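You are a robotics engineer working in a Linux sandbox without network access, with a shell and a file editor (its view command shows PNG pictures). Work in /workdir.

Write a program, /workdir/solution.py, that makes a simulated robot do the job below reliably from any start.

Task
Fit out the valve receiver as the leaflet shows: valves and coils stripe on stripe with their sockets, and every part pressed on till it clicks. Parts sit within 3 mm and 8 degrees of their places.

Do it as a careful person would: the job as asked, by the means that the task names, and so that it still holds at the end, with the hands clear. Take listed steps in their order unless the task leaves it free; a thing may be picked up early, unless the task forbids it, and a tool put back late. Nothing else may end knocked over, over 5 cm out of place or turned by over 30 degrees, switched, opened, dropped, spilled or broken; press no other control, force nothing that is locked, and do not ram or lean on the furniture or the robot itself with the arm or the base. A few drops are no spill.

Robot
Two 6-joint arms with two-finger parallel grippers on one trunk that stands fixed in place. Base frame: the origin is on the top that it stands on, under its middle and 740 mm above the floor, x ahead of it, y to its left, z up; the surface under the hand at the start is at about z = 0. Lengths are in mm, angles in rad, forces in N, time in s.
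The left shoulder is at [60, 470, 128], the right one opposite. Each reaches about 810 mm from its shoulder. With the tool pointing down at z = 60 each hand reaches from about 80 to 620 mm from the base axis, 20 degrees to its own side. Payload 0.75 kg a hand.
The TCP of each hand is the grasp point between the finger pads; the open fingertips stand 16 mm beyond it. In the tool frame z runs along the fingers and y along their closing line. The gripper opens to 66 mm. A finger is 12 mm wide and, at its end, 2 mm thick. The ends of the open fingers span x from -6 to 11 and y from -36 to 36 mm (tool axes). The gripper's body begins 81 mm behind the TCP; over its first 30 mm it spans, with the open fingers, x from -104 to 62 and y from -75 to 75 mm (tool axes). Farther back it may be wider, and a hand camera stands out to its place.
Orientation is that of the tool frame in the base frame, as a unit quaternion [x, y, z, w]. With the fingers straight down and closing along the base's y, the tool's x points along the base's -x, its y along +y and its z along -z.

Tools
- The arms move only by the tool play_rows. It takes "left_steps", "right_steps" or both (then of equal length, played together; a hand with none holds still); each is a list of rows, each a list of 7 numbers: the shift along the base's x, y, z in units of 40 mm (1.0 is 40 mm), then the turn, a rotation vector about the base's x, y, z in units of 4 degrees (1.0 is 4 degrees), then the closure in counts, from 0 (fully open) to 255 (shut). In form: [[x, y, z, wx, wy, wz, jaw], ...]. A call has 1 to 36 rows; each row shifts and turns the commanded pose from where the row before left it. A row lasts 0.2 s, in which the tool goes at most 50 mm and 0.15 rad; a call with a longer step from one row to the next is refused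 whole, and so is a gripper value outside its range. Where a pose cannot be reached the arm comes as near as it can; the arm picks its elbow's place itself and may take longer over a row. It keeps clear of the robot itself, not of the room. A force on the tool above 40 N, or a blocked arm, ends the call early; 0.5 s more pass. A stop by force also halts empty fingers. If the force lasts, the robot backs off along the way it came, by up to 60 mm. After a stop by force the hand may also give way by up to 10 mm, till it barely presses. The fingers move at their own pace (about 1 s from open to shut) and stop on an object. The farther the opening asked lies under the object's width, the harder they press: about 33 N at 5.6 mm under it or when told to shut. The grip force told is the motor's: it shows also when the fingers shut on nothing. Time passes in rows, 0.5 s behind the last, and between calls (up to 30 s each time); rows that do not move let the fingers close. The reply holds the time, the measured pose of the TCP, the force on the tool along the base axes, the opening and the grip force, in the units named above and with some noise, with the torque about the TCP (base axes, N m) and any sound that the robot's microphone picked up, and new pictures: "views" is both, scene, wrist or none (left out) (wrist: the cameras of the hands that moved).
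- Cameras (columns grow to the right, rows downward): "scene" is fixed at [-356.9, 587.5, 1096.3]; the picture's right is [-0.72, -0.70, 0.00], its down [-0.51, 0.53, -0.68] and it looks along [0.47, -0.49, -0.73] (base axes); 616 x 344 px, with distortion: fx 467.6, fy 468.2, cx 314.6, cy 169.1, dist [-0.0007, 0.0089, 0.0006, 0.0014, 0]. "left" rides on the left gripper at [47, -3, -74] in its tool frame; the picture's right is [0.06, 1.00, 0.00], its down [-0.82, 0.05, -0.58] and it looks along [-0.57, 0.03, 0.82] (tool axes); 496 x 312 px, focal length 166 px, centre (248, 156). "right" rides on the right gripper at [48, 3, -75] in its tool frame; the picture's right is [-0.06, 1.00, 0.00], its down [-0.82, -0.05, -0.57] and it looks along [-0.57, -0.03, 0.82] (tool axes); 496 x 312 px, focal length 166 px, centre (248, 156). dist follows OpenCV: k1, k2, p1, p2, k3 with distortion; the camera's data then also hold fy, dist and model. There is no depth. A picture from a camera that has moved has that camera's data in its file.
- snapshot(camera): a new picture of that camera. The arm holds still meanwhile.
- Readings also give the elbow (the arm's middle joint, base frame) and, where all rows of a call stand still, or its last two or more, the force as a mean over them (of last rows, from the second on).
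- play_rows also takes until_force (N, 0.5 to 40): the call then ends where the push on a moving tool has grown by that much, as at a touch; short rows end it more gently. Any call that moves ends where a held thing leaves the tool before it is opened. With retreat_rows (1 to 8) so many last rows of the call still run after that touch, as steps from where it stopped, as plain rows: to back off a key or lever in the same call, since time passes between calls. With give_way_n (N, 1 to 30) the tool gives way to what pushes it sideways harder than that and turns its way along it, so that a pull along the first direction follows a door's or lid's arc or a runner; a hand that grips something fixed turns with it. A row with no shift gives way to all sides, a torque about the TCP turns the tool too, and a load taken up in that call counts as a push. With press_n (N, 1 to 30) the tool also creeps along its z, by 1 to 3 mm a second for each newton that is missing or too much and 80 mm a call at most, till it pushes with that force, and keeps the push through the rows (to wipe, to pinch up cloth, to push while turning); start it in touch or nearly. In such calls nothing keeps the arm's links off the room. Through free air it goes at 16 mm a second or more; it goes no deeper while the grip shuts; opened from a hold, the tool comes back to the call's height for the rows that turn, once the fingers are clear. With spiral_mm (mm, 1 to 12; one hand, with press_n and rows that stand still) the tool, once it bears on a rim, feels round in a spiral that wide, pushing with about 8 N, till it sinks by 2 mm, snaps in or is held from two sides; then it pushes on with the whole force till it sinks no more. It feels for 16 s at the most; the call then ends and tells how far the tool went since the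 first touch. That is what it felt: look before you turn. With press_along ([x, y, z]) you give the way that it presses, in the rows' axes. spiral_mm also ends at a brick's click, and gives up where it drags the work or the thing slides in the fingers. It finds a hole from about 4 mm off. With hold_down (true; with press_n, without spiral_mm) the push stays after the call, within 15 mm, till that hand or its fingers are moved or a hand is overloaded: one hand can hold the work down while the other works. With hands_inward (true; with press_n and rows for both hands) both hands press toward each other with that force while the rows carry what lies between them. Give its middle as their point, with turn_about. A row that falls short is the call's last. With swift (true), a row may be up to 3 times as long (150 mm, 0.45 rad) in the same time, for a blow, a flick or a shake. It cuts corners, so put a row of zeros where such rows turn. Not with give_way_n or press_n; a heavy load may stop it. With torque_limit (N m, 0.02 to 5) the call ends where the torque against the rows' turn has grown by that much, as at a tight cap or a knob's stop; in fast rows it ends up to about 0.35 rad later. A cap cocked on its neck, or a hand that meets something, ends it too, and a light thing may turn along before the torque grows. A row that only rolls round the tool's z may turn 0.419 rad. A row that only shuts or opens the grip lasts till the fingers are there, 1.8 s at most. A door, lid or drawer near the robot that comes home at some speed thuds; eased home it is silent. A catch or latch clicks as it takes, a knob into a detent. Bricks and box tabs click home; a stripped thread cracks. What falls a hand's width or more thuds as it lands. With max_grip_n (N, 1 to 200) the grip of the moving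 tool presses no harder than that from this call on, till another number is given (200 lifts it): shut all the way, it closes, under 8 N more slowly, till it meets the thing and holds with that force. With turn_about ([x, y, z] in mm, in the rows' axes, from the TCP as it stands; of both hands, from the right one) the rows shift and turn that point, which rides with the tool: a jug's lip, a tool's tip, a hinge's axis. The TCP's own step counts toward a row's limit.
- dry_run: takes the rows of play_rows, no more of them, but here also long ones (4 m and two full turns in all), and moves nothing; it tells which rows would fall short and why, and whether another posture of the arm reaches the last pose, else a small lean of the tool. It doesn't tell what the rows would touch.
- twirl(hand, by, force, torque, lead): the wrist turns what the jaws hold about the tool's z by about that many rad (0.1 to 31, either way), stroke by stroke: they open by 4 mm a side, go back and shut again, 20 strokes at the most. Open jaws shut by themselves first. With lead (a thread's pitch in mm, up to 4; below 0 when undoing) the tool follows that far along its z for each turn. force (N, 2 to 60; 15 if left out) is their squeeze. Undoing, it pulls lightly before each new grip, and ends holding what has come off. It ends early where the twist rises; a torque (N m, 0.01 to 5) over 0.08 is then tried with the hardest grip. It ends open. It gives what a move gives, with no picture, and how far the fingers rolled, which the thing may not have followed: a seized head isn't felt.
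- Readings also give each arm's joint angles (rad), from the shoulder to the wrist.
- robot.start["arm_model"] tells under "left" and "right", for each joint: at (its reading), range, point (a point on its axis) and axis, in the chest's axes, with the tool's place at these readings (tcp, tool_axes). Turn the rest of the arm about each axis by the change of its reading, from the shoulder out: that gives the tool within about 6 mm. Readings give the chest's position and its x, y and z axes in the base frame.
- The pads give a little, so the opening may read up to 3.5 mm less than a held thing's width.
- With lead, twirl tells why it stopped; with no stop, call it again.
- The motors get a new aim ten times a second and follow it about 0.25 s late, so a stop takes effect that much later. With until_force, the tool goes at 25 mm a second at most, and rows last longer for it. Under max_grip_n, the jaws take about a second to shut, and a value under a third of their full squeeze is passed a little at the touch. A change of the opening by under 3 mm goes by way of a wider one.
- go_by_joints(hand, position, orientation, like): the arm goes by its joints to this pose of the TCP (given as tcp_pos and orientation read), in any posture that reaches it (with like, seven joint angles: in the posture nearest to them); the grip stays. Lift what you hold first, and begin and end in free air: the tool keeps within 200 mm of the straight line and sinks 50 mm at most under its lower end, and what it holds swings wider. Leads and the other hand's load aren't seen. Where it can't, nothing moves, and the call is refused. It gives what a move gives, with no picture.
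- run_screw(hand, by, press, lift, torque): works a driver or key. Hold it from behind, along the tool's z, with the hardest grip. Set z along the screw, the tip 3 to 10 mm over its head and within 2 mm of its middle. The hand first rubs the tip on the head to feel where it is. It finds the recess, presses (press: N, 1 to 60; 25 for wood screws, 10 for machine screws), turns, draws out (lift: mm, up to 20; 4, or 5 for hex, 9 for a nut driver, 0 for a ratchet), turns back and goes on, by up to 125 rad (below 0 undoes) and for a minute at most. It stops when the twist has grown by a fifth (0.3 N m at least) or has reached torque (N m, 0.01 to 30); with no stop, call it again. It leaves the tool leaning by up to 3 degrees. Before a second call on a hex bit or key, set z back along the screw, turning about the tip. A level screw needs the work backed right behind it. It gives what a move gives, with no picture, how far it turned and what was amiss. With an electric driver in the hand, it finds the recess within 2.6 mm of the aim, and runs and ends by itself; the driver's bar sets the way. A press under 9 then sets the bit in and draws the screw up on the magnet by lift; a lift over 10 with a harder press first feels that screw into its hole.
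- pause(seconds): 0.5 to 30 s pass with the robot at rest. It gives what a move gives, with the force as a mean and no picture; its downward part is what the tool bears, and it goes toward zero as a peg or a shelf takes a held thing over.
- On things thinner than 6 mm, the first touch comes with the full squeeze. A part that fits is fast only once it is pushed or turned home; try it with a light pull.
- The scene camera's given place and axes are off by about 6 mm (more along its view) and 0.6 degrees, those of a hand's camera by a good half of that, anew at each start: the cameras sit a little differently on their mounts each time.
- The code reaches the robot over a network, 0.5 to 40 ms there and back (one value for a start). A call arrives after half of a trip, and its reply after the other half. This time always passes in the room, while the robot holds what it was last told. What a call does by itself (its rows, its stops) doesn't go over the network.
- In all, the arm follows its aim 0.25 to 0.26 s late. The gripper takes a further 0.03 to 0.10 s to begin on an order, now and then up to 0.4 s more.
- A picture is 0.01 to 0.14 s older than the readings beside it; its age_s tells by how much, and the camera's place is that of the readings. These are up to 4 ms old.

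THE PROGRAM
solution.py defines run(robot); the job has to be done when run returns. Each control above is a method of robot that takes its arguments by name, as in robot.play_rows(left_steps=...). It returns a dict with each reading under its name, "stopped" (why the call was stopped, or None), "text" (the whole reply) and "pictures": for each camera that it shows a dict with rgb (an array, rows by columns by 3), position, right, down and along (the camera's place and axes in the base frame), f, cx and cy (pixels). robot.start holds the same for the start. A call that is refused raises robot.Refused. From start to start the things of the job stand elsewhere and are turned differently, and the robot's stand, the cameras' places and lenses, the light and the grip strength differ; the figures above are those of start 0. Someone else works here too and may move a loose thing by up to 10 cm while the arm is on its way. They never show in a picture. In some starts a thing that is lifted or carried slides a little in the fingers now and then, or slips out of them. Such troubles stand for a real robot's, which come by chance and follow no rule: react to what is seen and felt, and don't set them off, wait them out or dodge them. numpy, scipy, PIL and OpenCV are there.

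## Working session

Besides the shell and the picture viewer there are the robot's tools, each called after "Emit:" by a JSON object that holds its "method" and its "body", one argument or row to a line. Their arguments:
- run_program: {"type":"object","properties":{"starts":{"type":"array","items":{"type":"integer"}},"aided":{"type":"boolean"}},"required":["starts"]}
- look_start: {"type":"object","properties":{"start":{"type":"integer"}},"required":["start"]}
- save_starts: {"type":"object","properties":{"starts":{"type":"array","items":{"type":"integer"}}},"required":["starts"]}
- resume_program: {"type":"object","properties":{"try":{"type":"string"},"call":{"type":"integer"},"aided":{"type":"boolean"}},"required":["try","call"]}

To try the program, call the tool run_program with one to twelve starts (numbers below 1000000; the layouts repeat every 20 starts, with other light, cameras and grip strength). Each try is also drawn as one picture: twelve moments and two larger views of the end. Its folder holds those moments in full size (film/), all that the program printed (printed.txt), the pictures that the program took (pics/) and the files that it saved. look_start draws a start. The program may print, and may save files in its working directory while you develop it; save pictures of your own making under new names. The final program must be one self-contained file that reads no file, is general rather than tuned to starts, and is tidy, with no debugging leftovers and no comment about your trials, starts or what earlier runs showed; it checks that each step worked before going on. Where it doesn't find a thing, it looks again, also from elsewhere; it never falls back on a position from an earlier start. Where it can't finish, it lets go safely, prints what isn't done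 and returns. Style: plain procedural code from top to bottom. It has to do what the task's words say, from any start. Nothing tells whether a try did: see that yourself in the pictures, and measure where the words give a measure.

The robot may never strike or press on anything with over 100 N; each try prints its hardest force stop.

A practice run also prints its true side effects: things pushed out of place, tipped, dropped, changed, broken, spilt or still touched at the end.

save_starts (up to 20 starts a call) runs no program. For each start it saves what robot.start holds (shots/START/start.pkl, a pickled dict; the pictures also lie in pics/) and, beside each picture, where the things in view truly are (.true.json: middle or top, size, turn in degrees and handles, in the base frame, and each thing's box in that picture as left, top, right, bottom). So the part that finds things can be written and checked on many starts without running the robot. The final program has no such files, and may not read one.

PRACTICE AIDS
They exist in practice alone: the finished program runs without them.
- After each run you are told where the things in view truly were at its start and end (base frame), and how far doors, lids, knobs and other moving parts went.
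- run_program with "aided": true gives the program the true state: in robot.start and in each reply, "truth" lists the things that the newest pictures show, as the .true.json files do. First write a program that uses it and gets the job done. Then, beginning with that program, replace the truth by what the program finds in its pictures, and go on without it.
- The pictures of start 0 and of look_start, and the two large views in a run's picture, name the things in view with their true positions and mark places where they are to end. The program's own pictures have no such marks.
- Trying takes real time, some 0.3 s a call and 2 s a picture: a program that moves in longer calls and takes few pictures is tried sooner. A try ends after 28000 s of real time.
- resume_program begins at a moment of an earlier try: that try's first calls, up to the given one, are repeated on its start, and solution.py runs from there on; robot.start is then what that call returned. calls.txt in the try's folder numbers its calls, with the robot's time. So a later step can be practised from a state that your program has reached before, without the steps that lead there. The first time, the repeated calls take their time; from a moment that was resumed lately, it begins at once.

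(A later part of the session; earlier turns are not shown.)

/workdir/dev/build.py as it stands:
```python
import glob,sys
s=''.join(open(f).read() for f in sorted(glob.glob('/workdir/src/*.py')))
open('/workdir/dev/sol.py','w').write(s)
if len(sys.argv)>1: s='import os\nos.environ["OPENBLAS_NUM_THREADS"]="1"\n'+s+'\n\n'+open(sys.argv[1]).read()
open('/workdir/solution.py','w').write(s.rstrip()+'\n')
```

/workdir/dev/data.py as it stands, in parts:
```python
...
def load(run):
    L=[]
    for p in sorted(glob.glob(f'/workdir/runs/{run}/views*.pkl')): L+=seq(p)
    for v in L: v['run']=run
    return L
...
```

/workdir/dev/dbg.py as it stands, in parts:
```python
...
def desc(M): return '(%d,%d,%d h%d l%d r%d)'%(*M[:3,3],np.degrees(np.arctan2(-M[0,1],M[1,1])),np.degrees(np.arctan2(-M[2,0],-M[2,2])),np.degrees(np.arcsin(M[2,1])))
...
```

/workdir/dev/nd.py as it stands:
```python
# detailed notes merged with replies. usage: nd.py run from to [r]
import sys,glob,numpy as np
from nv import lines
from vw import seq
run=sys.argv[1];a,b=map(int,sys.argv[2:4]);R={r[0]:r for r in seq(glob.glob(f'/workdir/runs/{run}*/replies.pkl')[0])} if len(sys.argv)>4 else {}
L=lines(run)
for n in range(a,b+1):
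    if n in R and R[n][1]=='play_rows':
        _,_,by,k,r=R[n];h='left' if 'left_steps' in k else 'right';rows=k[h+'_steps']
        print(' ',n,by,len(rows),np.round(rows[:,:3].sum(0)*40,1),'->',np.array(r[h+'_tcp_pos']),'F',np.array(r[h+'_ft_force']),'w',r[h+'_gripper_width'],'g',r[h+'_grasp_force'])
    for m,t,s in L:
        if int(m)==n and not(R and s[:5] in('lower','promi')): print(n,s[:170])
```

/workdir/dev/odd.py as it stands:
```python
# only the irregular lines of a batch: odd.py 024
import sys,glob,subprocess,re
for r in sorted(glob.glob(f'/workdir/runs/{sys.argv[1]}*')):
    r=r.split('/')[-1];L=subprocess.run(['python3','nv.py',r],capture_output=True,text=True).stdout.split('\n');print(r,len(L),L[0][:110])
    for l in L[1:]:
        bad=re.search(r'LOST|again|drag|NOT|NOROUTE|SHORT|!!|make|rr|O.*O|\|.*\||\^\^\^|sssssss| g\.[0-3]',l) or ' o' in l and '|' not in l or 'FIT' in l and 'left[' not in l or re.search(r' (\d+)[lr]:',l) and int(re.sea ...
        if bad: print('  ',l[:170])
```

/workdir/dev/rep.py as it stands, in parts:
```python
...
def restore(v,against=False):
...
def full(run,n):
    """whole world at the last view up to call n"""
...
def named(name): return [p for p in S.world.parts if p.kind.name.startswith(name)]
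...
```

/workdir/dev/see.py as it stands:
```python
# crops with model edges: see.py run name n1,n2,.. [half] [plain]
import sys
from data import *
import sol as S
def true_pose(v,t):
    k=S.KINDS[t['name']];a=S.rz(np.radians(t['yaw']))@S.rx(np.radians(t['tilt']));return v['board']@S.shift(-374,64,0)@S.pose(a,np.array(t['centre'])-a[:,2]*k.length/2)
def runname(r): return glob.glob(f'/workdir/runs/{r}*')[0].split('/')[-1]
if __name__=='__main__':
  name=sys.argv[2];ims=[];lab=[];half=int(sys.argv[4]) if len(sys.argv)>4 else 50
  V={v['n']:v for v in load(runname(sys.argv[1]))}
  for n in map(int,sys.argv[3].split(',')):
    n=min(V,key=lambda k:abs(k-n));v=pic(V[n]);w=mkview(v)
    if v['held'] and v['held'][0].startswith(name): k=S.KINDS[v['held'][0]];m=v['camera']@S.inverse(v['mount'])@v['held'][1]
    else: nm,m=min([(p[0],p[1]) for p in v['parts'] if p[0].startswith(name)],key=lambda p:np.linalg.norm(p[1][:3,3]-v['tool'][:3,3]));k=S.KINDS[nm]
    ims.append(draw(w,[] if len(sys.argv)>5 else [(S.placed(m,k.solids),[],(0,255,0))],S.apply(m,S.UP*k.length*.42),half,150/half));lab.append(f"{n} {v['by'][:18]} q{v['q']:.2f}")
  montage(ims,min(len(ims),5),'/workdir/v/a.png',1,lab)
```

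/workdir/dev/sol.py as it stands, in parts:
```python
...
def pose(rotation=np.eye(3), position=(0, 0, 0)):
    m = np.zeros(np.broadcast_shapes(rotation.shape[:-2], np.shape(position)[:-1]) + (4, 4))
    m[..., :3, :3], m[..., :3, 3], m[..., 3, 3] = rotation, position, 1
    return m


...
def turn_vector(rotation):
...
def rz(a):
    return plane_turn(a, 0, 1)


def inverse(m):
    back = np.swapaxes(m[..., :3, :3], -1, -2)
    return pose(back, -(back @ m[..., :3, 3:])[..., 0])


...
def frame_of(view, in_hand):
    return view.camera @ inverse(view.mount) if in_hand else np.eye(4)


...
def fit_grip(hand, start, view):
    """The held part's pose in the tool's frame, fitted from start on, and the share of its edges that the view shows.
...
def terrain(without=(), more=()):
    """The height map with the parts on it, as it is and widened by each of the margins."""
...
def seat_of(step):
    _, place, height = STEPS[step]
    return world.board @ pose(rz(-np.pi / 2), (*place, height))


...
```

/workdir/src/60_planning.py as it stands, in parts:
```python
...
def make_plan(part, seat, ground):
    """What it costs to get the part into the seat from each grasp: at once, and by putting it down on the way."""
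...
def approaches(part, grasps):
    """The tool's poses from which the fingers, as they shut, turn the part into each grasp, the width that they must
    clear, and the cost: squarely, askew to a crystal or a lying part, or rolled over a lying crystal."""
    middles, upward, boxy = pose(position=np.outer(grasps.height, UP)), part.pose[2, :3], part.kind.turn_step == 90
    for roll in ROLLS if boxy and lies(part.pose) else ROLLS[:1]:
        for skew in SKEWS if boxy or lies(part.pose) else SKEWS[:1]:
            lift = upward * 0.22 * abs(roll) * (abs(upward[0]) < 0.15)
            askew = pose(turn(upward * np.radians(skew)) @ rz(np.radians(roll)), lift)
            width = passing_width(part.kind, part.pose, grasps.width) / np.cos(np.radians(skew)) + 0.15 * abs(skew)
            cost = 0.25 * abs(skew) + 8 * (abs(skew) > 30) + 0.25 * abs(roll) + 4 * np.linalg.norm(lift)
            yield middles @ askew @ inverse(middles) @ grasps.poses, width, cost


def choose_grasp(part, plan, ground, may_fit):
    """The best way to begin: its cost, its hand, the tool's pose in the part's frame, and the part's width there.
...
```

```bash
cd /workdir/dev; cat > /tmp/t.py <<'E'
import sys;sys.path.insert(0,'/workdir/dev')
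from rep import *
v=[v for v in load('035_start309') if v['n']==62][0];hand,view=restore(v);F=S.frame_of(view,True)
rs=S.robust_step
def spy(*a):
    r=rs(*a);print(len(a[0]),np.degrees(r[0][:3]),r[0][3:],np.diag(r[2]).round(0),np.diag(a[4]));return r
S.robust_step=spy
S.fit_grip(hand,hand.grip,view);print(hand.grip.round(2))
E
python3 /tmp/t.py
```

```text
122 [-1.1  0.1  0.2] [-0.2  0.1  0.2] [11159.  1839. 21105.   111.   163.    36.] [ 2000.  60000.    600.      6.      0.3     6. ]
122 [ 0.1 -0.   0.1] [ 0.1 -0.  -0.1] [10218.  1570. 18822.    97.   149.    33.] [ 2000.  60000.    600.      6.      0.3     6. ]
122 [ 0.3 -0.   0.1] [ 0.  -0.  -0.1] [ 8468.  1190. 14926.    77.   123.    28.] [ 2000.  60000.    600.      6.      0.3     6. ]
122 [ 0.2 -0.  -0.1] [ 0.1 -0.  -0.1] [ 7276.   964. 12632.    66.   105.    25.] [ 2000.  60000.    600.      6.      0.3     6. ]
123 [ 0.2 -0.  -0.2] [ 0.1 -0.  -0. ] [ 6036.   748. 10147.    51.    86.    20.] [ 2000.  60000.    600.      6.      0.3     6. ]
122 [ 0.1 -0.  -0.2] [-0. -0.  0.] [5172.  612. 8467.   41.   74.   16.] [ 2000.  60000.    600.      6.      0.3     6. ]
[[-0.   0.5 -0.9 17.3]
 [ 1.   0.  -0.   0.4]
 [-0.  -0.9 -0.5 24.6]
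 [ 0.   0.   0.   1. ]]
```

View /workdir/v/a.png

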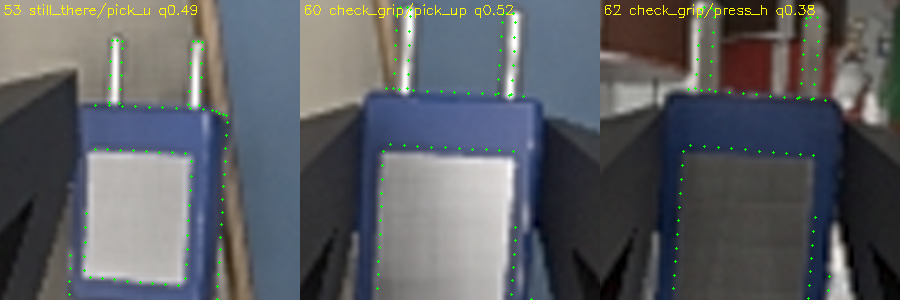

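```bash
cd /workdir/dev; cat > /tmp/t.py <<'E'
import sys;sys.path.insert(0,'/workdir/dev')
from rep import *
v=[v for v in load('035_start309') if v['n']==62][0];hand,view=restore(v);F=S.frame_of(view,True)
rs=S.robust_step;u=np.r_[hand.grip[:3,2],0,0,0]
def spy(*a):
    r=rs(*a);print(len(a[0]),'twist %.2f'%np.degrees(r[0]@u),'info %.0f'%(u@r[2]@u),'marginal %.0f'%(1/(u@np.linalg.inv(r[2]+a[4])@u)),'prior %.0f'%(u@a[4]@u));return r
S.robust_step=spy
S.fit_grip(hand,hand.grip,view)
S.fit_grip(hand,hand.grip@S.pose(S.rz(-0.2)),view)
E
python3 /tmp/t.py; grep -n "def fit_part" -A 9 sol.py
```

```text
122 twist 0.87 info 1703 marginal 1876 prior 1733
122 twist -0.17 info 1592 marginal 1815 prior 1733
122 twist -0.27 info 1399 marginal 1758 prior 1733
122 twist -0.10 info 1253 marginal 1739 prior 1733
123 twist -0.13 info 1066 marginal 1706 prior 1733
122 twist -0.01 info 939 marginal 1691 prior 1733
124 twist 3.01 info 1632 marginal 2424 prior 1733
126 twist -1.16 info 1279 marginal 2066 prior 1733
124 twist -1.16 info 1126 marginal 1961 prior 1733
123 twist -0.65 info 1167 marginal 1913 prior 1733
125 twist -0.43 info 995 marginal 1828 prior 1733
124 twist -0.11 info 836 marginal 1768 prior 1733
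957:def fit_part(part, start, views, others, springs, reaches, in_hand=False):
958-    """Fits the part from the pose start on. springs: how stiffly it is held there, in turn and in place."""
959-    kind, middle = part.kind, shift(0, 0, part.kind.length / 2)
960-    stiffness = np.diag(np.array(springs, float))
961-    stiffness[:3, :3] += 1e6 * (kind.turn_step < 90) * np.outer(start[:3, 2], start[:3, 2])
962-    solids = placed(inverse(middle) @ pose(rz(part.stripe)), kind.solids)
963-    m, shares = fit_solids(solids, start @ middle, views, others, stiffness, reaches, in_hand)
964-    return m @ inverse(middle), shares
965-
966-
```

```bash
cd /workdir; sed -i 's/ + 0.25 \* abs(roll) + 4 \* np.linalg.norm(lift)/ + 0.6 * abs(roll) + 2.5 * np.linalg.norm(lift)/' src/60_planning.py; grep -n "abs(roll)" src/60_planning.py; python3 dev/build.py dev/dbg.py; cd dev; cat > /tmp/t.py <<'E'
import sys;sys.path.insert(0,'/workdir/dev')
from rep import *
for run,n,name,step,fit in (('035',52,'blue',9,True),('034',52,'blue',9,True),('030_start278',57,'blue',9,False),('024_start78',58,'blue',9,False),('030_start107',470,'blue',9,True),('024_start79',60,'blue',9,True)):
    w=full(run,n)
    if not named(name): print(run,'none');continue
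    part=named(name)[0];gr=S.terrain([part]);plan=S.make_plan(part,S.seat_of(step),gr)
    c=S.choose_grasp(part,plan,gr,fit);rel=S.inverse(c.grasp)@c.approach
    print(run,'%.1f'%c.cost,c.hand.side,desc(part.pose@c.approach),'part roll %.0f'%np.degrees(np.arctan(part.pose[2,0]/part.pose[2,1])),'misalign',np.degrees(S.turn_vector((c.approach@S.inverse(c.grasp))[:3,:3])),c.width)
E
python3 /tmp/t.py
```

```text
143:            lift = upward * 0.22 * abs(roll) * (abs(upward[0]) < 0.15)
146:            cost = 0.25 * abs(skew) + 8 * (abs(skew) > 30) + 0.6 * abs(roll) + 2.5 * np.linalg.norm(lift)
035 13.9 left (188,22,20 h-101 l-30 r11) part roll 28 misalign [ -0.   0. -16.] 20.0
034 35.5 left (190,12,21 h-103 l-28 r-1) part roll 89 misalign [0. 0. 0.] 9.6
030_start278 41.5 right (522,-44,28 h-165 l-14 r-9) part roll -0 misalign [  2.3 -26.9  -9.6] 20.0
024_start78 39.8 right (515,-25,28 h-153 l-16 r-9) part roll -0 misalign [  1.2 -14.   -8.9] 20.0
030_start107 6.9 right (348,-408,23 h-94 l10 r0) part roll 0 misalign [0. 0. 0.] 20.0
024_start79 14.4 right (198,-340,21 h143 l-44 r-7) part roll -8 misalign [0. 0. 0.] 20.0
```

```bash
cd /workdir/dev; timeout 500 python3 fake.py 1 2>&1 | tail -3; cd ..; python3 dev/build.py dev/dbg.py
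```

```text
Every part is pressed home.
real 142 cpu 165 calls 498 views 112 seated 12
```

Emit:
{"method": "run_program", "body": {
  "starts": [409,412,415,416,417,419],
  "aided": true
}}

```text
start 409: the program ran to its end; ended at 998 s after 559 calls; force stops 0; side effects: none; picture: runs/036_start409/film.png
truly, at the start (base frame, mm): small valve middle [221.0, 74.0, 24.0], turned 25.0 degrees; small valve middle [523.0, -78.0, 24.0], turned 40.0 degrees; tall valve middle [500.0, -347.0, 30.0], turned -119.0 degrees; black metal valve middle [187.0, -257.0, 42.0], turned -52.0 degrees; red coil middle [308.0, -331.0, 25.0], turned -174.0 degrees; green coil middle [402.0, -263.0, 25.0], turned -27.0 degrees; blue crystal middle [203.0, 30.0, 10.0], turned -14.0 degrees; yellow crystal middle [174.0, -94.0, 5.0], turned -22.0 degrees; screening can middle [613.0, 182.0, 47.0], turned 8.0 degrees; fluted knob middle [110.0, 133.0, 11.0], turned 99.0 degrees; screening can middle [508.0, 7.0, 56.0], turned -62.0 degrees; fluted knob middle [247.0, -37.0, 20.0], turned -14.0 degrees; receiver chassis middle [374.0, -64.0, 65.0], turned -90.0 degrees; blue work board middle [374.0, -64.0, 13.0], turned -90.0 degrees; receiver leaflet middle [660.0, -69.0, 133.0], turned -90.0 degrees; orange t-shirt middle [278.0, 398.0, 51.0], its own corners (two of the hem, then the upper outer ends) [[279.0, 484.0, 1.0], [250.0, 446.0, 2.0], [187.0, 320.0, 1.0], [208.0, 464.0, 1.0]], the middle of its top edge [241.0, 344.0, 77.0], 11% lying open
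truly, at the end (base frame, mm): tall valve middle [372.0, -50.0, 117.0], turned -88.0 degrees; black metal valve middle [366.0, -120.0, 103.0], turned -88.0 degrees; red coil middle [432.0, -12.0, 101.0], turned -90.0 degrees; green coil middle [374.0, 20.0, 101.0], turned -89.0 degrees; blue crystal middle [312.0, -24.0, 81.0], turned 94.0 degrees; yellow crystal middle [312.0, -80.0, 81.0], turned 91.0 degrees; screening can middle [432.0, -76.0, 106.0], turned 7.0 degrees; fluted knob middle [316.0, -164.0, 76.0], turned -22.0 degrees; screening can middle [432.0, 52.0, 106.0], turned 114.0 degrees; fluted knob middle [316.0, 48.0, 76.0], turned -60.0 degrees; orange t-shirt middle [278.0, 398.0, 51.0], its own corners (two of the hem, then the upper outer ends) [[279.0, 484.0, 1.0], [250.0, 446.0, 2.0], [187.0, 320.0, 1.0], [208.0, 464.0, 1.0]], the middle of its top edge [241.0, 344.0, 77.0], 11% lying open; green t-shirt middle [329.0, -518.0, 41.0], its own corners (two of the hem, then the upper outer ends) [[292.0, -397.0, 2.0], [195.0, -551.0, 11.0], [265.0, -576.0, 11.0], [342.0, -465.0, 1.0]], the middle of its top edge [277.0, -623.0, 8.0], 12% lying open; grey caddy middle [319.0, 688.0, 21.0], turned -90.0 degrees; folded blue t-shirt middle [583.0, 387.0, 29.0], turned -89.0 degrees; folded blue t-shirt middle [588.0, 393.0, 10.0], turned -91.0 degrees; receiver chassis middle [374.0, -64.0, 65.0], turned -90.0 degrees
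Every part is pressed home.
real 1879 cpu 195 calls 559 views 127 seated 12

start 412: the program ran to its end; ended at 1003 s after 568 calls; force stops 0; side effects: none; picture: runs/036_start412/film.png
truly, at the start (base frame, mm): small valve middle [146.0, 45.0, 15.0], turned -10.0 degrees; small valve middle [549.0, -85.0, 15.0], turned 2.0 degrees; tall valve middle [445.0, -369.0, 22.0], turned 75.0 degrees; black metal valve middle [550.0, -325.0, 42.0], turned 2.0 degrees; red coil middle [245.0, -71.0, 25.0], turned 34.0 degrees; green coil middle [177.0, -59.0, 40.0], turned 121.0 degrees; blue crystal middle [192.0, -304.0, 5.0], turned -10.0 degrees; yellow crystal middle [378.0, -388.0, 5.0], turned -179.0 degrees; screening can middle [557.0, 189.0, 47.0], turned -99.0 degrees; fluted knob middle [241.0, 219.0, 20.0], turned 30.0 degrees; screening can middle [488.0, 152.0, 56.0], turned 35.0 degrees; fluted knob middle [315.0, 122.0, 20.0], turned 150.0 degrees; receiver chassis middle [374.0, -64.0, 65.0], turned -90.0 degrees; blue work board middle [374.0, -64.0, 13.0], turned -90.0 degrees; green t-shirt middle [328.0, -518.0, 42.0], its own corners (two of the hem, then the upper outer ends) [[292.0, -397.0, 2.0], [195.0, -551.0, 11.0], [265.0, -576.0, 11.0], [342.0, -465.0, 1.0]], the middle of its top edge [277.0, -623.0, 8.0], 12% lying open; receiver leaflet middle [659.0, -64.0, 133.0], turned -90.0 degrees
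truly, at the end (base frame, mm): tall valve middle [372.0, -50.0, 117.0], turned -89.0 degrees; black metal valve middle [366.0, -120.0, 103.0], turned -89.0 degrees; red coil middle [432.0, -12.0, 101.0], turned -89.0 degrees; green coil middle [374.0, 20.0, 101.0], turned -90.0 degrees; blue crystal middle [312.0, -24.0, 81.0], turned -90.0 degrees; yellow crystal middle [312.0, -80.0, 81.0], turned -90.0 degrees; screening can middle [432.0, -76.0, 106.0], turned 21.0 degrees; fluted knob middle [316.0, 48.0, 76.0], turned 29.0 degrees; screening can middle [432.0, 52.0, 106.0], turned 53.0 degrees; fluted knob middle [316.0, -164.0, 76.0], turned 162.0 degrees; orange t-shirt middle [278.0, 398.0, 51.0], its own corners (two of the hem, then the upper outer ends) [[279.0, 484.0, 1.0], [250.0, 446.0, 2.0], [187.0, 320.0, 1.0], [208.0, 464.0, 1.0]], the middle of its top edge [241.0, 344.0, 77.0], 11% lying open; green t-shirt middle [329.0, -518.0, 42.0], its own corners (two of the hem, then the upper outer ends) [[292.0, -397.0, 2.0], [195.0, -550.0, 11.0], [265.0, -576.0, 11.0], [342.0, -465.0, 1.0]], the middle of its top edge [277.0, -623.0, 8.0], 12% lying open; grey caddy middle [319.0, 688.0, 21.0], turned -90.0 degrees; folded blue t-shirt middle [583.0, 387.0, 29.0], turned -89.0 degrees; folded blue t-shirt middle [588.0, 393.0, 10.0], turned -91.0 degrees; receiver chassis middle [374.0, -64.0, 65.0], turned -90.0 degrees
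Every part is pressed home.
real 1824 cpu 189 calls 568 views 124 seated 12

start 415: the program ran to its end; ended at 1563 s after 769 calls; force stops 0; side effects: none; picture: runs/036_start415/film.png
truly, at the start (base frame, mm): small valve middle [467.0, 169.0, 24.0], turned 53.0 degrees; small valve middle [154.0, 129.0, 15.0], turned 91.0 degrees; tall valve middle [526.0, -373.0, 21.0], turned 128.0 degrees; black metal valve middle [509.0, -164.0, 24.0], turned -82.0 degrees; red coil middle [203.0, -10.0, 40.0], turned -50.0 degrees; green coil middle [320.0, -327.0, 24.0], turned 1.0 degrees; blue crystal middle [425.0, -293.0, 14.0], turned -117.0 degrees; yellow crystal middle [408.0, -326.0, 14.0], turned 79.0 degrees; screening can middle [301.0, 131.0, 56.0], turned 13.0 degrees; fluted knob middle [196.0, 229.0, 11.0], turned -4.0 degrees; screening can middle [503.0, 21.0, 56.0], turned 11.0 degrees; fluted knob middle [225.0, -182.0, 20.0], turned -106.0 degrees; receiver chassis middle [374.0, -64.0, 65.0], turned -90.0 degrees; blue work board middle [374.0, -64.0, 13.0], turned -90.0 degrees; orange t-shirt middle [278.0, 398.0, 51.0], its own corners (two of the hem, then the upper outer ends) [[279.0, 484.0, 1.0], [250.0, 446.0, 2.0], [187.0, 320.0, 1.0], [207.0, 464.0, 1.0]], the middle of its top edge [241.0, 344.0, 77.0], 11% lying open; receiver leaflet middle [659.0, -64.0, 133.0], turned -90.0 degrees
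truly, at the end (base frame, mm): tall valve middle [371.0, -50.0, 117.0], turned -88.0 degrees; black metal valve middle [424.0, -115.0, 75.0], turned -95.0 degrees; red coil middle [431.0, -12.0, 101.0], turned -90.0 degrees; green coil middle [373.0, 20.0, 101.0], turned -90.0 degrees; blue crystal middle [311.0, -24.0, 81.0], turned 91.0 degrees; yellow crystal middle [311.0, -80.0, 81.0], turned 90.0 degrees; screening can middle [431.0, 52.0, 106.0], turned 69.0 degrees; fluted knob middle [315.0, 48.0, 76.0], turned 132.0 degrees; screening can middle [431.0, -76.0, 106.0], turned -24.0 degrees; fluted knob middle [316.0, -164.0, 76.0], turned -166.0 degrees; orange t-shirt middle [278.0, 398.0, 51.0], its own corners (two of the hem, then the upper outer ends) [[279.0, 484.0, 1.0], [250.0, 446.0, 2.0], [187.0, 320.0, 1.0], [207.0, 464.0, 1.0]], the middle of its top edge [241.0, 344.0, 77.0], 11% lying open; green t-shirt middle [329.0, -517.0, 41.0], its own corners (two of the hem, then the upper outer ends) [[293.0, -397.0, 2.0], [195.0, -551.0, 11.0], [266.0, -576.0, 11.0], [343.0, -464.0, 1.0]], the middle of its top edge [277.0, -623.0, 8.0], 12% lying open; grey caddy middle [319.0, 688.0, 21.0], turned -90.0 degrees; folded blue t-shirt middle [582.0, 387.0, 29.0], turned -89.0 degrees; folded blue t-shirt middle [588.0, 394.0, 10.0], turned -91.0 degrees; receiver chassis middle [373.0, -64.0, 65.0], turned -90.0 degrees
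Not fitted: black metal valve
real 2427 cpu 321 calls 769 views 186 seated 11

start 416: the program ran to its end; ended at 1498 s after 805 calls; force stops 0; side effects: none; picture: runs/036_start416/film.png
truly, at the start (base frame, mm): small valve middle [217.0, 14.0, 24.0], turned -165.0 degrees; small valve middle [451.0, 136.0, 24.0], turned -41.0 degrees; tall valve middle [447.0, -344.0, 30.0], turned -51.0 degrees; black metal valve middle [531.0, -292.0, 23.0], turned 66.0 degrees; red coil middle [438.0, -229.0, 29.0], turned -76.0 degrees; green coil middle [547.0, -368.0, 40.0], turned 63.0 degrees; blue crystal middle [180.0, -302.0, 5.0], turned -78.0 degrees; yellow crystal middle [194.0, -84.0, 5.0], turned 123.0 degrees; screening can middle [243.0, 259.0, 47.0], turned -93.0 degrees; fluted knob middle [247.0, 68.0, 20.0], turned -172.0 degrees; screening can middle [238.0, 144.0, 56.0], turned -112.0 degrees; fluted knob middle [176.0, 0.0, 11.0], turned -67.0 degrees; orange t-shirt middle [278.0, 398.0, 51.0], its own corners (two of the hem, then the upper outer ends) [[279.0, 484.0, 1.0], [250.0, 446.0, 2.0], [187.0, 320.0, 1.0], [207.0, 464.0, 1.0]], the middle of its top edge [241.0, 344.0, 77.0], 11% lying open; green t-shirt middle [329.0, -518.0, 42.0], its own corners (two of the hem, then the upper outer ends) [[293.0, -397.0, 2.0], [195.0, -551.0, 11.0], [266.0, -576.0, 11.0], [343.0, -464.0, 1.0]], the middle of its top edge [277.0, -623.0, 8.0], 12% lying open; folded blue t-shirt middle [582.0, 387.0, 29.0], turned -89.0 degrees; folded blue t-shirt middle [588.0, 394.0, 10.0], turned -91.0 degrees
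truly, at the end (base frame, mm): tall valve middle [372.0, -50.0, 117.0], turned -90.0 degrees; black metal valve middle [366.0, -120.0, 103.0], turned -89.0 degrees; red coil middle [431.0, -12.0, 101.0], turned -89.0 degrees; green coil middle [373.0, 20.0, 101.0], turned -89.0 degrees; blue crystal middle [312.0, -24.0, 81.0], turned 90.0 degrees; yellow crystal middle [312.0, -80.0, 81.0], turned -89.0 degrees; screening can middle [432.0, -76.0, 106.0], turned -177.0 degrees; fluted knob middle [315.0, 48.0, 76.0], turned 157.0 degrees; screening can middle [431.0, 52.0, 106.0], turned -123.0 degrees; fluted knob middle [316.0, -164.0, 76.0], turned 158.0 degrees; orange t-shirt middle [278.0, 398.0, 51.0], its own corners (two of the hem, then the upper outer ends) [[279.0, 484.0, 1.0], [250.0, 446.0, 2.0], [187.0, 320.0, 1.0], [207.0, 464.0, 1.0]], the middle of its top edge [241.0, 344.0, 77.0], 11% lying open; green t-shirt middle [329.0, -518.0, 42.0], its own corners (two of the hem, then the upper outer ends) [[293.0, -397.0, 2.0], [195.0, -551.0, 11.0], [266.0, -576.0, 11.0], [343.0, -464.0, 1.0]], the middle of its top edge [277.0, -623.0, 8.0], 12% lying open; folded blue t-shirt middle [582.0, 387.0, 29.0], turned -89.0 degrees; folded blue t-shirt middle [588.0, 394.0, 10.0], turned -91.0 degrees; receiver chassis middle [374.0, -64.0, 65.0], turned -90.0 degrees
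Every part is pressed home.
real 2211 cpu 225 calls 805 views 176 seated 12

start 417: the program ran to its end; ended at 1227 s after 667 calls; force stops 0; side effects: none; picture: runs/036_start417/film.png
truly, at the start (base frame, mm): small valve middle [200.0, 285.0, 15.0], turned 109.0 degrees; small valve middle [451.0, 122.0, 24.0], turned 69.0 degrees; tall valve middle [304.0, -329.0, 30.0], turned -95.0 degrees; black metal valve middle [525.0, -161.0, 25.0], turned 85.0 degrees; red coil middle [229.0, -137.0, 25.0], turned 6.0 degrees; green coil middle [557.0, -364.0, 40.0], turned 149.0 degrees; blue crystal middle [215.0, -79.0, 14.0], turned 92.0 degrees; yellow crystal middle [193.0, -363.0, 5.0], turned -67.0 degrees; screening can middle [336.0, 272.0, 20.0], turned 0.0 degrees; fluted knob middle [514.0, 2.0, 20.0], turned -166.0 degrees; screening can middle [163.0, 3.0, 20.0], turned 78.0 degrees; fluted knob middle [504.0, 136.0, 20.0], turned 121.0 degrees; receiver chassis middle [374.0, -64.0, 65.0], turned -90.0 degrees; blue work board middle [374.0, -64.0, 13.0], turned -90.0 degrees; orange t-shirt middle [278.0, 398.0, 51.0], its own corners (two of the hem, then the upper outer ends) [[279.0, 484.0, 1.0], [250.0, 446.0, 2.0], [188.0, 321.0, 2.0], [208.0, 464.0, 1.0]], the middle of its top edge [241.0, 344.0, 77.0], 11% lying open; receiver leaflet middle [659.0, -64.0, 133.0], turned -90.0 degrees
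truly, at the end (base frame, mm): tall valve middle [372.0, -50.0, 117.0], turned -88.0 degrees; black metal valve middle [366.0, -120.0, 103.0], turned -89.0 degrees; red coil middle [432.0, -12.0, 101.0], turned -90.0 degrees; green coil middle [374.0, 20.0, 101.0], turned -88.0 degrees; blue crystal middle [312.0, -24.0, 81.0], turned 90.0 degrees; yellow crystal middle [312.0, -80.0, 81.0], turned 89.0 degrees; screening can middle [432.0, -76.0, 106.0], turned 8.0 degrees; fluted knob middle [316.0, -164.0, 76.0], turned 114.0 degrees; screening can middle [432.0, 52.0, 106.0], turned 73.0 degrees; fluted knob middle [316.0, 48.0, 76.0], turned 141.0 degrees; orange t-shirt middle [278.0, 398.0, 51.0], its own corners (two of the hem, then the upper outer ends) [[279.0, 484.0, 1.0], [250.0, 446.0, 2.0], [187.0, 320.0, 2.0], [208.0, 464.0, 1.0]], the middle of its top edge [242.0, 344.0, 77.0], 11% lying open; green t-shirt middle [328.0, -518.0, 42.0], its own corners (two of the hem, then the upper outer ends) [[292.0, -397.0, 2.0], [195.0, -551.0, 11.0], [265.0, -576.0, 11.0], [342.0, -465.0, 1.0]], the middle of its top edge [277.0, -623.0, 8.0], 12% lying open; grey caddy middle [319.0, 688.0, 21.0], turned -90.0 degrees; folded blue t-shirt middle [583.0, 387.0, 29.0], turned -89.0 degrees; folded blue t-shirt middle [588.0, 393.0, 10.0], turned -91.0 degrees; receiver chassis middle [374.0, -64.0, 65.0], turned -90.0 degrees
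Every part is pressed home.
real 2150 cpu 218 calls 667 views 149 seated 12

start 419: the program ran to its end; ended at 1922 s after 931 calls; force stops 0; side effects: none; picture: runs/036_start419/film.png
truly, at the start (base frame, mm): small valve middle [321.0, 279.0, 15.0], turned 1.0 degrees; small valve middle [202.0, 104.0, 41.0], turned -37.0 degrees; tall valve middle [506.0, -126.0, 30.0], turned 93.0 degrees; black metal valve middle [543.0, -372.0, 42.0], turned -159.0 degrees; red coil middle [179.0, -83.0, 40.0], turned -95.0 degrees; green coil middle [469.0, -281.0, 25.0], turned -89.0 degrees; blue crystal middle [210.0, -349.0, 13.0], turned -127.0 degrees; yellow crystal middle [221.0, -170.0, 14.0], turned -46.0 degrees; screening can middle [588.0, 202.0, 20.0], turned -88.0 degrees; fluted knob middle [145.0, 84.0, 11.0], turned 155.0 degrees; screening can middle [249.0, 46.0, 56.0], turned -179.0 degrees; fluted knob middle [515.0, -2.0, 20.0], turned 48.0 degrees; receiver chassis middle [374.0, -64.0, 65.0], turned -90.0 degrees; blue work board middle [374.0, -64.0, 13.0], turned -90.0 degrees; green t-shirt middle [328.0, -518.0, 42.0], its own corners (two of the hem, then the upper outer ends) [[292.0, -397.0, 2.0], [195.0, -551.0, 11.0], [265.0, -576.0, 11.0], [342.0, -465.0, 1.0]], the middle of its top edge [277.0, -623.0, 8.0], 12% lying open; receiver leaflet middle [655.0, -67.0, 133.0], turned -92.0 degrees
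truly, at the end (base frame, mm): tall valve middle [372.0, -50.0, 117.0], turned -90.0 degrees; black metal valve middle [366.0, -120.0, 103.0], turned -89.0 degrees; red coil middle [432.0, -12.0, 101.0], turned -90.0 degrees; green coil middle [374.0, 20.0, 101.0], turned -90.0 degrees; blue crystal middle [312.0, -24.0, 81.0], turned 90.0 degrees; yellow crystal middle [312.0, -80.0, 81.0], turned 91.0 degrees; screening can middle [432.0, -76.0, 106.0], turned -8.0 degrees; fluted knob middle [316.0, 48.0, 76.0], turned -177.0 degrees; screening can middle [432.0, 52.0, 106.0], turned 160.0 degrees; fluted knob middle [316.0, -164.0, 76.0], turned 28.0 degrees; orange t-shirt middle [278.0, 398.0, 51.0], its own corners (two of the hem, then the upper outer ends) [[279.0, 484.0, 1.0], [250.0, 446.0, 2.0], [187.0, 319.0, 1.0], [208.0, 464.0, 1.0]], the middle of its top edge [242.0, 344.0, 76.0], 12% lying open; green t-shirt middle [328.0, -518.0, 42.0], its own corners (two of the hem, then the upper outer ends) [[292.0, -397.0, 2.0], [195.0, -551.0, 11.0], [265.0, -576.0, 11.0], [342.0, -465.0, 1.0]], the middle of its top edge [277.0, -623.0, 8.0], 12% lying open; grey caddy middle [319.0, 688.0, 21.0], turned -90.0 degrees; folded blue t-shirt middle [583.0, 387.0, 29.0], turned -89.0 degrees; folded blue t-shirt middle [588.0, 393.0, 10.0], turned -91.0 degrees; receiver chassis middle [374.0, -64.0, 65.0], turned -90.0 degrees
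Every part is pressed home.
real 2627 cpu 455 calls 931 views 248 seated 12
```

```bash
cd /workdir/dev; python3 odd.py 036 | cut -c1-200 | head -70
```

```text
036_start409 28  P49(0.91 0.88 0.83 0.81 0.73 0.72 0.54 0.53 0.85 0.83 0.85 0.67) P59(0.81 0.71 0.61) #0
   145 small v 21r: NOROUTE5,13,13 . . o60ssll shut-2^ g |157 ring15 NOROUTE5,0,13 g slllll down
   385 LOST tall valve [361.6 -326.9 66.9] P397(0.62) P402(0.64)
   402 tall va 5r: .46 .35 o66ssl shut-0^ g.39 |413 FIT3 g slll!pO . left[-0.9 -0.2 0.1] #7
036_start412 31  P51(0.96 0.95 0.87 0.86 0.85 0.83 0.78 0.64 0.85 0.81 0.94 0.62) P58(0.88 0.72) #early01 #0
   58 small v 23l: . NOROUTE5,13,0 . o35sll shut+1^ g |69 ring12 NOROUTE5,0,13 NOROUTE3,13,13 g ssllll down
   108 small v 89r: . . o35sl shut-2^^ g |120 lay28 g sll down
   210 screeni 6l: .50 . o66ssll shut-2^^ g |223 FIT7 g  g |226 flat11 g slll down
036_start415 43  P50(0.89 0.86 0.84 0.81 0.79 0.79 0.75 0.72 0.81 0.75 0.68 0.58) P55(0.64) #0
   55 small v 12l: . . o60sll shut-2^ g |66 ring11 NOROUTE5,0,13 g sllll down
   381 black m 4r: . . o65ssl shut-0^ g |393 FIT3 g sssllrrpppppOpp!p !!None popOppp!p !!None popO^ g ssssslll !!stopped in row 7 (right hand): the held thing lrOppppOpppppO
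   466 LOST black metal valve [371.5 -112.5 42.1] P478(0.59) P483(0.58) P488(0.58) P493(0.55)
   493 black m 71r: .52 .53 o33sl
   501 drag [30.9 -8.3 0.0] None
   501 LOST black metal valve [430.5 -111.2 71.3] P513(0.77) P518(0.73)sslll
   525 drag [-30.9 -8.3 0.0] -0.96
   527 LOST black metal valve [423.1 -107.6 73.4] P539(0.60) P544(0.55) P550(0.54)
   550 drag [-32.0 0.0 0.0] None
   550 LOST black metal valve [427.1 -111.1 74.1] P562(0.63) P567(0.59) P572(0.75)
   572 drag [-32.0 0.0 0.0] None
   572 LOST black metal valve [426.4 -112.8 74.0] P584(0.54) P589(0.76)
   589 drag [-32.0 0.0 0.0] None
   589 LOST black metal valve [426.8 -113.0 74.4] P601(0.69) P606(0.75) #8
   716 drag [-32.0 0.0 0.0] None
   716 LOST black metal valve [426.9 -113.0 74.5] P728(0.69)
   728 drag [30.9 -8.3 0.0] None
   728 LOST black metal valve [427.0 -113.1 74.4] P740(0.69) P745(0.76)
   745 drag [-32.0 0.0 0.0] None
   745 LOST black metal valve [426.9 -112.9 74.2] P757(0.72)
   757 drag [-32.0 0.0 0.0] None
   757 LOST black metal valve [426.8 -113.0 74.4] P769(0.69)
   769 drag [30.9 -8.3 0.0] None
036_start416 44  P51(0.87 0.87 0.84 0.83 0.82 0.81 0.79 0.74 0.88 0.86 0.96 0.69) P58(0.89 0.90) #0
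   61 small v 19l: . . o46ssl shut-1^^ g.29 |73 ring11 g.33 ssslllrrr g NOTFREE g |88 lay24 g sll down
   281 red coi 42r: . . o66ssll shut+8
   295 red coi 42r: . . o66ssl shut+9
   306 red coi 49r: . . o66ssl shut+11
   316 red coi 38r: . . o66sll shut+10ssll
   333 drag [-8.3 -30.9 0.0] -0.99
   335 LOST red coil [442.6 -223.5 28.9] P346(0.92)
   346 red coi 49r: . . o66ssll shut+5
   357 red coi 53r: .
   360 red coi 53r: . . o66ssl shut+10
   371 red coi 39r: . . o66ssl shut+7
   381 red coi 41r: . . o66ssl shut+8ssll
   398 drag [-8.3 -30.9 0.0] -2.12
   400 LOST red coil [442.8 -222.8 27.5] P412(0.87) P417(0.85)
   417 red coi 41r: . . o66ssl shut+4^ g |428 ring22 g slll g sslll g sslll g |450 ring22 g sslll g sslll g sslll g |473 ring23 g sslll g ssslllll down
   495 LOST red coil [376.6 -250.0 51.0] P506(0.83) P511(0.85)
   684 yellow  4r: . . o52ssll shut-0^ g |696 FIT3 g slllrrr g sssll!pO . left[0.2 0.3 -0.9] #9
036_start417 33  P50(0.90 0.86 0.81 0.75 0.80 0.72 0.70 0.69 0.88 0.87 0.71 0.62) P59(0.70 0.64 0.64) P64(0.79) #early10
   404 tall va 7r: . . o66ssll shut-1^ g |416 FIT7 g slllrr!pO .53 left[-0.8 -0.1 0.1] #7
   450 LOST black metal valve [189.1 8.5 16.5] P463(0.98)
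   463 black m 19r: . . o38ssl shut-2^^ g |475 FIT8 g g |478 ring13 g ssllllll down
036_start419 33  P50(0.88 0.75 0.74 0.72 0.69 0.65 0.38 0.44 0.83 0.68 0.73 0.66) P63(0.56 0.34) P73(0.56 0.34) P78(0.40) #ear
   96 tall va 46r: . . o42slll shut+1^ g.27 |108 lay28 g.27 sll down #0
   554 blue cr 16r: . . o27ssssllllllllllllll
   577 blue cr 14r: . . o27sssssllllllllllllll
   601 blue cr 19r: . . o40sll shut-0^ g.40 |612 FIT8 g sslllrrr g ssslllrrr g sslllrrr g sssllpppOp!pO . left[0.3 0.5 -0.3] #10
```

```bash
cd /workdir; cd dev; python3 nd.py 036_start415 381 466 | grep -v -E "promise|share" | cut -c1-150 | head -120
```

```text
381 choice black metal valve 3.54 right (368,-313,46 h-15 l32 r0) 19.53
384 seen [-0.1 -1.1 -1.6] [0.4 1.0 0.0] stripe 1.94 0.10 0.61
386 seen [-0.9 0.2 0.4] [-0.0 0.5 0.0] stripe 3.87 0.05 0.61
386 pick open 65.00 pose [370.0 -314.8 9.8] [0.03 -0.01 1.00]
387 swoop [5.2 2.6 10.5] [0.4 -0.3 0.2] 2.70
388 swoop [-1.9 -0.4 4.5] [-0.1 -0.1 0.1] 1.80
389 lower [-1.9 -0.2 0.1] 1.00
390 shut 30.00 expected 30.30
391 lift [-3.4 -4.2 11.8] -6.30
393    true held [-2.0 0.6 2.2] -120.00 1
393 grip 0.46 30.00 [12.5 0.1 34.2] [-0.48 -0.01 -0.88] stripe 2.87 -0.26
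393 target 2.85 True [368.0 -118.0 61.0] [0.00 0.00 1.00]
395    true held [-1.9 0.1 2.4] -90.00 2
395 grip 0.39 30.00 [11.4 0.1 35.9] [-0.46 -0.01 -0.89] stripe 2.51 -0.51
395 line up (361,-119,97 h15 l27 r0) True
396 swoop [-0.8 1.9 8.6] [-0.2 -0.3 0.1] 3.10
397 swoop [1.4 -1.3 5.0] [0.0 -0.1 -0.3] 2.20
398 swoop [0.6 1.2 3.7] [0.1 0.1 0.3] 2.20
399 lower [0.1 0.7 11.6] 0.00
400 lower [1.9 2.2 10.6] 7.70
401 rub [3.2 0.6 8.7] [0.3 -0.6 -0.3] 3.20
402 rub [-1.0 -0.7 3.6] [-0.2 0.3 -0.3] 1.00
403 push [-0.5 -0.3 -0.5] [0.0 -0.0 -0.2] 0.20
404 push [-0.7 -0.4 -0.9] [-0.2 0.2 0.1] 6.10
405 push [-0.8 -0.3 -1.4] [-0.2 0.1 0.0] 6.80
406 push [-0.8 -0.2 -2.2] [-0.1 0.3 -0.1] 11.20
407 push [-0.4 -0.2 -2.6] [-0.1 0.2 -0.1] 12.70
409 opened [-2.9 -2.9 -1.5] False
413 shifted [-1.5 -0.9 3.8]
415 push [-0.4 -0.6 0.4] [-0.2 0.1 -0.2] -2.20
416 push [-0.9 -0.5 0.1] [0.0 0.0 -0.4] -1.30
417 !! play_rows None snap
417 push [-2.3 -1.1 -1.7] [-0.2 0.4 -0.3] 3.80
418 !! play_rows None pop
419 opened [-3.3 -1.3 5.7] False
421 push [-1.1 0.0 0.8] [-0.1 -0.2 -0.3] -1.80
422 push [-2.0 -0.8 -0.3] [-0.2 0.2 0.1] -1.90
423 push [-2.7 -1.1 -1.5] [-0.2 0.4 0.1] 0.30
424 !! play_rows None snap
424 push [-3.1 -1.2 -2.9] [-0.3 0.5 -0.6] 6.80
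425 !! play_rows None pop
426 opened [-6.0 -2.1 6.1] False
428 lift [-0.3 0.5 17.3] -6.50
430    true held [2.3 0.4 2.8] -89.00 2
430 grip 0.43 27.80 [5.0 0.2 48.1] [-0.47 -0.01 -0.88] stripe 2.45 -0.49
430 line up (349,-122,105 h15 l28 r0) True
431 swoop [3.6 3.8 24.9] [1.5 -1.0 0.3] 1.80
432 swoop [0.7 -1.2 2.4] [0.1 -0.0 0.3] 2.70
433 swoop [-1.9 1.5 4.2] [-0.1 -0.1 -0.2] 2.00
434 swoop [0.5 -1.7 1.5] [-0.1 0.2 0.2] 2.60
435 swoop [0.2 0.7 7.0] [0.1 -0.2 -0.2] 2.40
436 lower [0.7 0.1 15.5] -0.10
437 lower [1.3 0.6 10.1] 1.00
438 lower [4.0 1.8 10.0] 6.70
439 !! play_rows stopped in row 7 (right hand): the held thing left the tool; the commanded pose is now the measured one None
439 rub [-2.2 -0.7 2.2] [-0.4 0.1 -0.4] -3.80
440 opened [-1.4 -0.4 3.0] False
442 push [-2.4 -1.2 -3.0] [-0.5 0.6 -0.2] -1.70
443 push [-2.5 -0.7 -6.0] [-0.5 0.6 -0.1] -0.50
444 push [-2.7 -1.8 -9.8] [-0.7 0.8 -0.2] -1.10
445 push [-4.1 -3.3 -14.8] [-1.1 1.1 -0.2] -0.90
446 opened [-5.6 -4.3 -12.2] False
450 shifted [-3.0 -1.3 -6.9]
452 push [-0.5 -2.3 0.6] [-0.3 0.2 -0.7] -2.70
453 push [-1.8 -0.2 0.2] [0.1 0.2 -0.5] -2.80
454 push [-4.4 -3.1 -4.3] [-0.6 0.9 -0.2] -1.80
455 push [-4.3 -2.5 -8.8] [-0.8 0.9 -0.3] -2.30
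456 push [-3.5 -4.7 -12.0] [-1.0 1.1 -0.5] 5.90
458 opened [-6.0 -7.5 -16.2] False
460 shifted [-2.9 -3.4 -9.2]
462 lift [1.2 -0.7 17.7] -6.10
464    true held [50.5 4.5 -86.6] -89.00 95
466 LOST black metal valve [371.5 -112.5 42.1]
```

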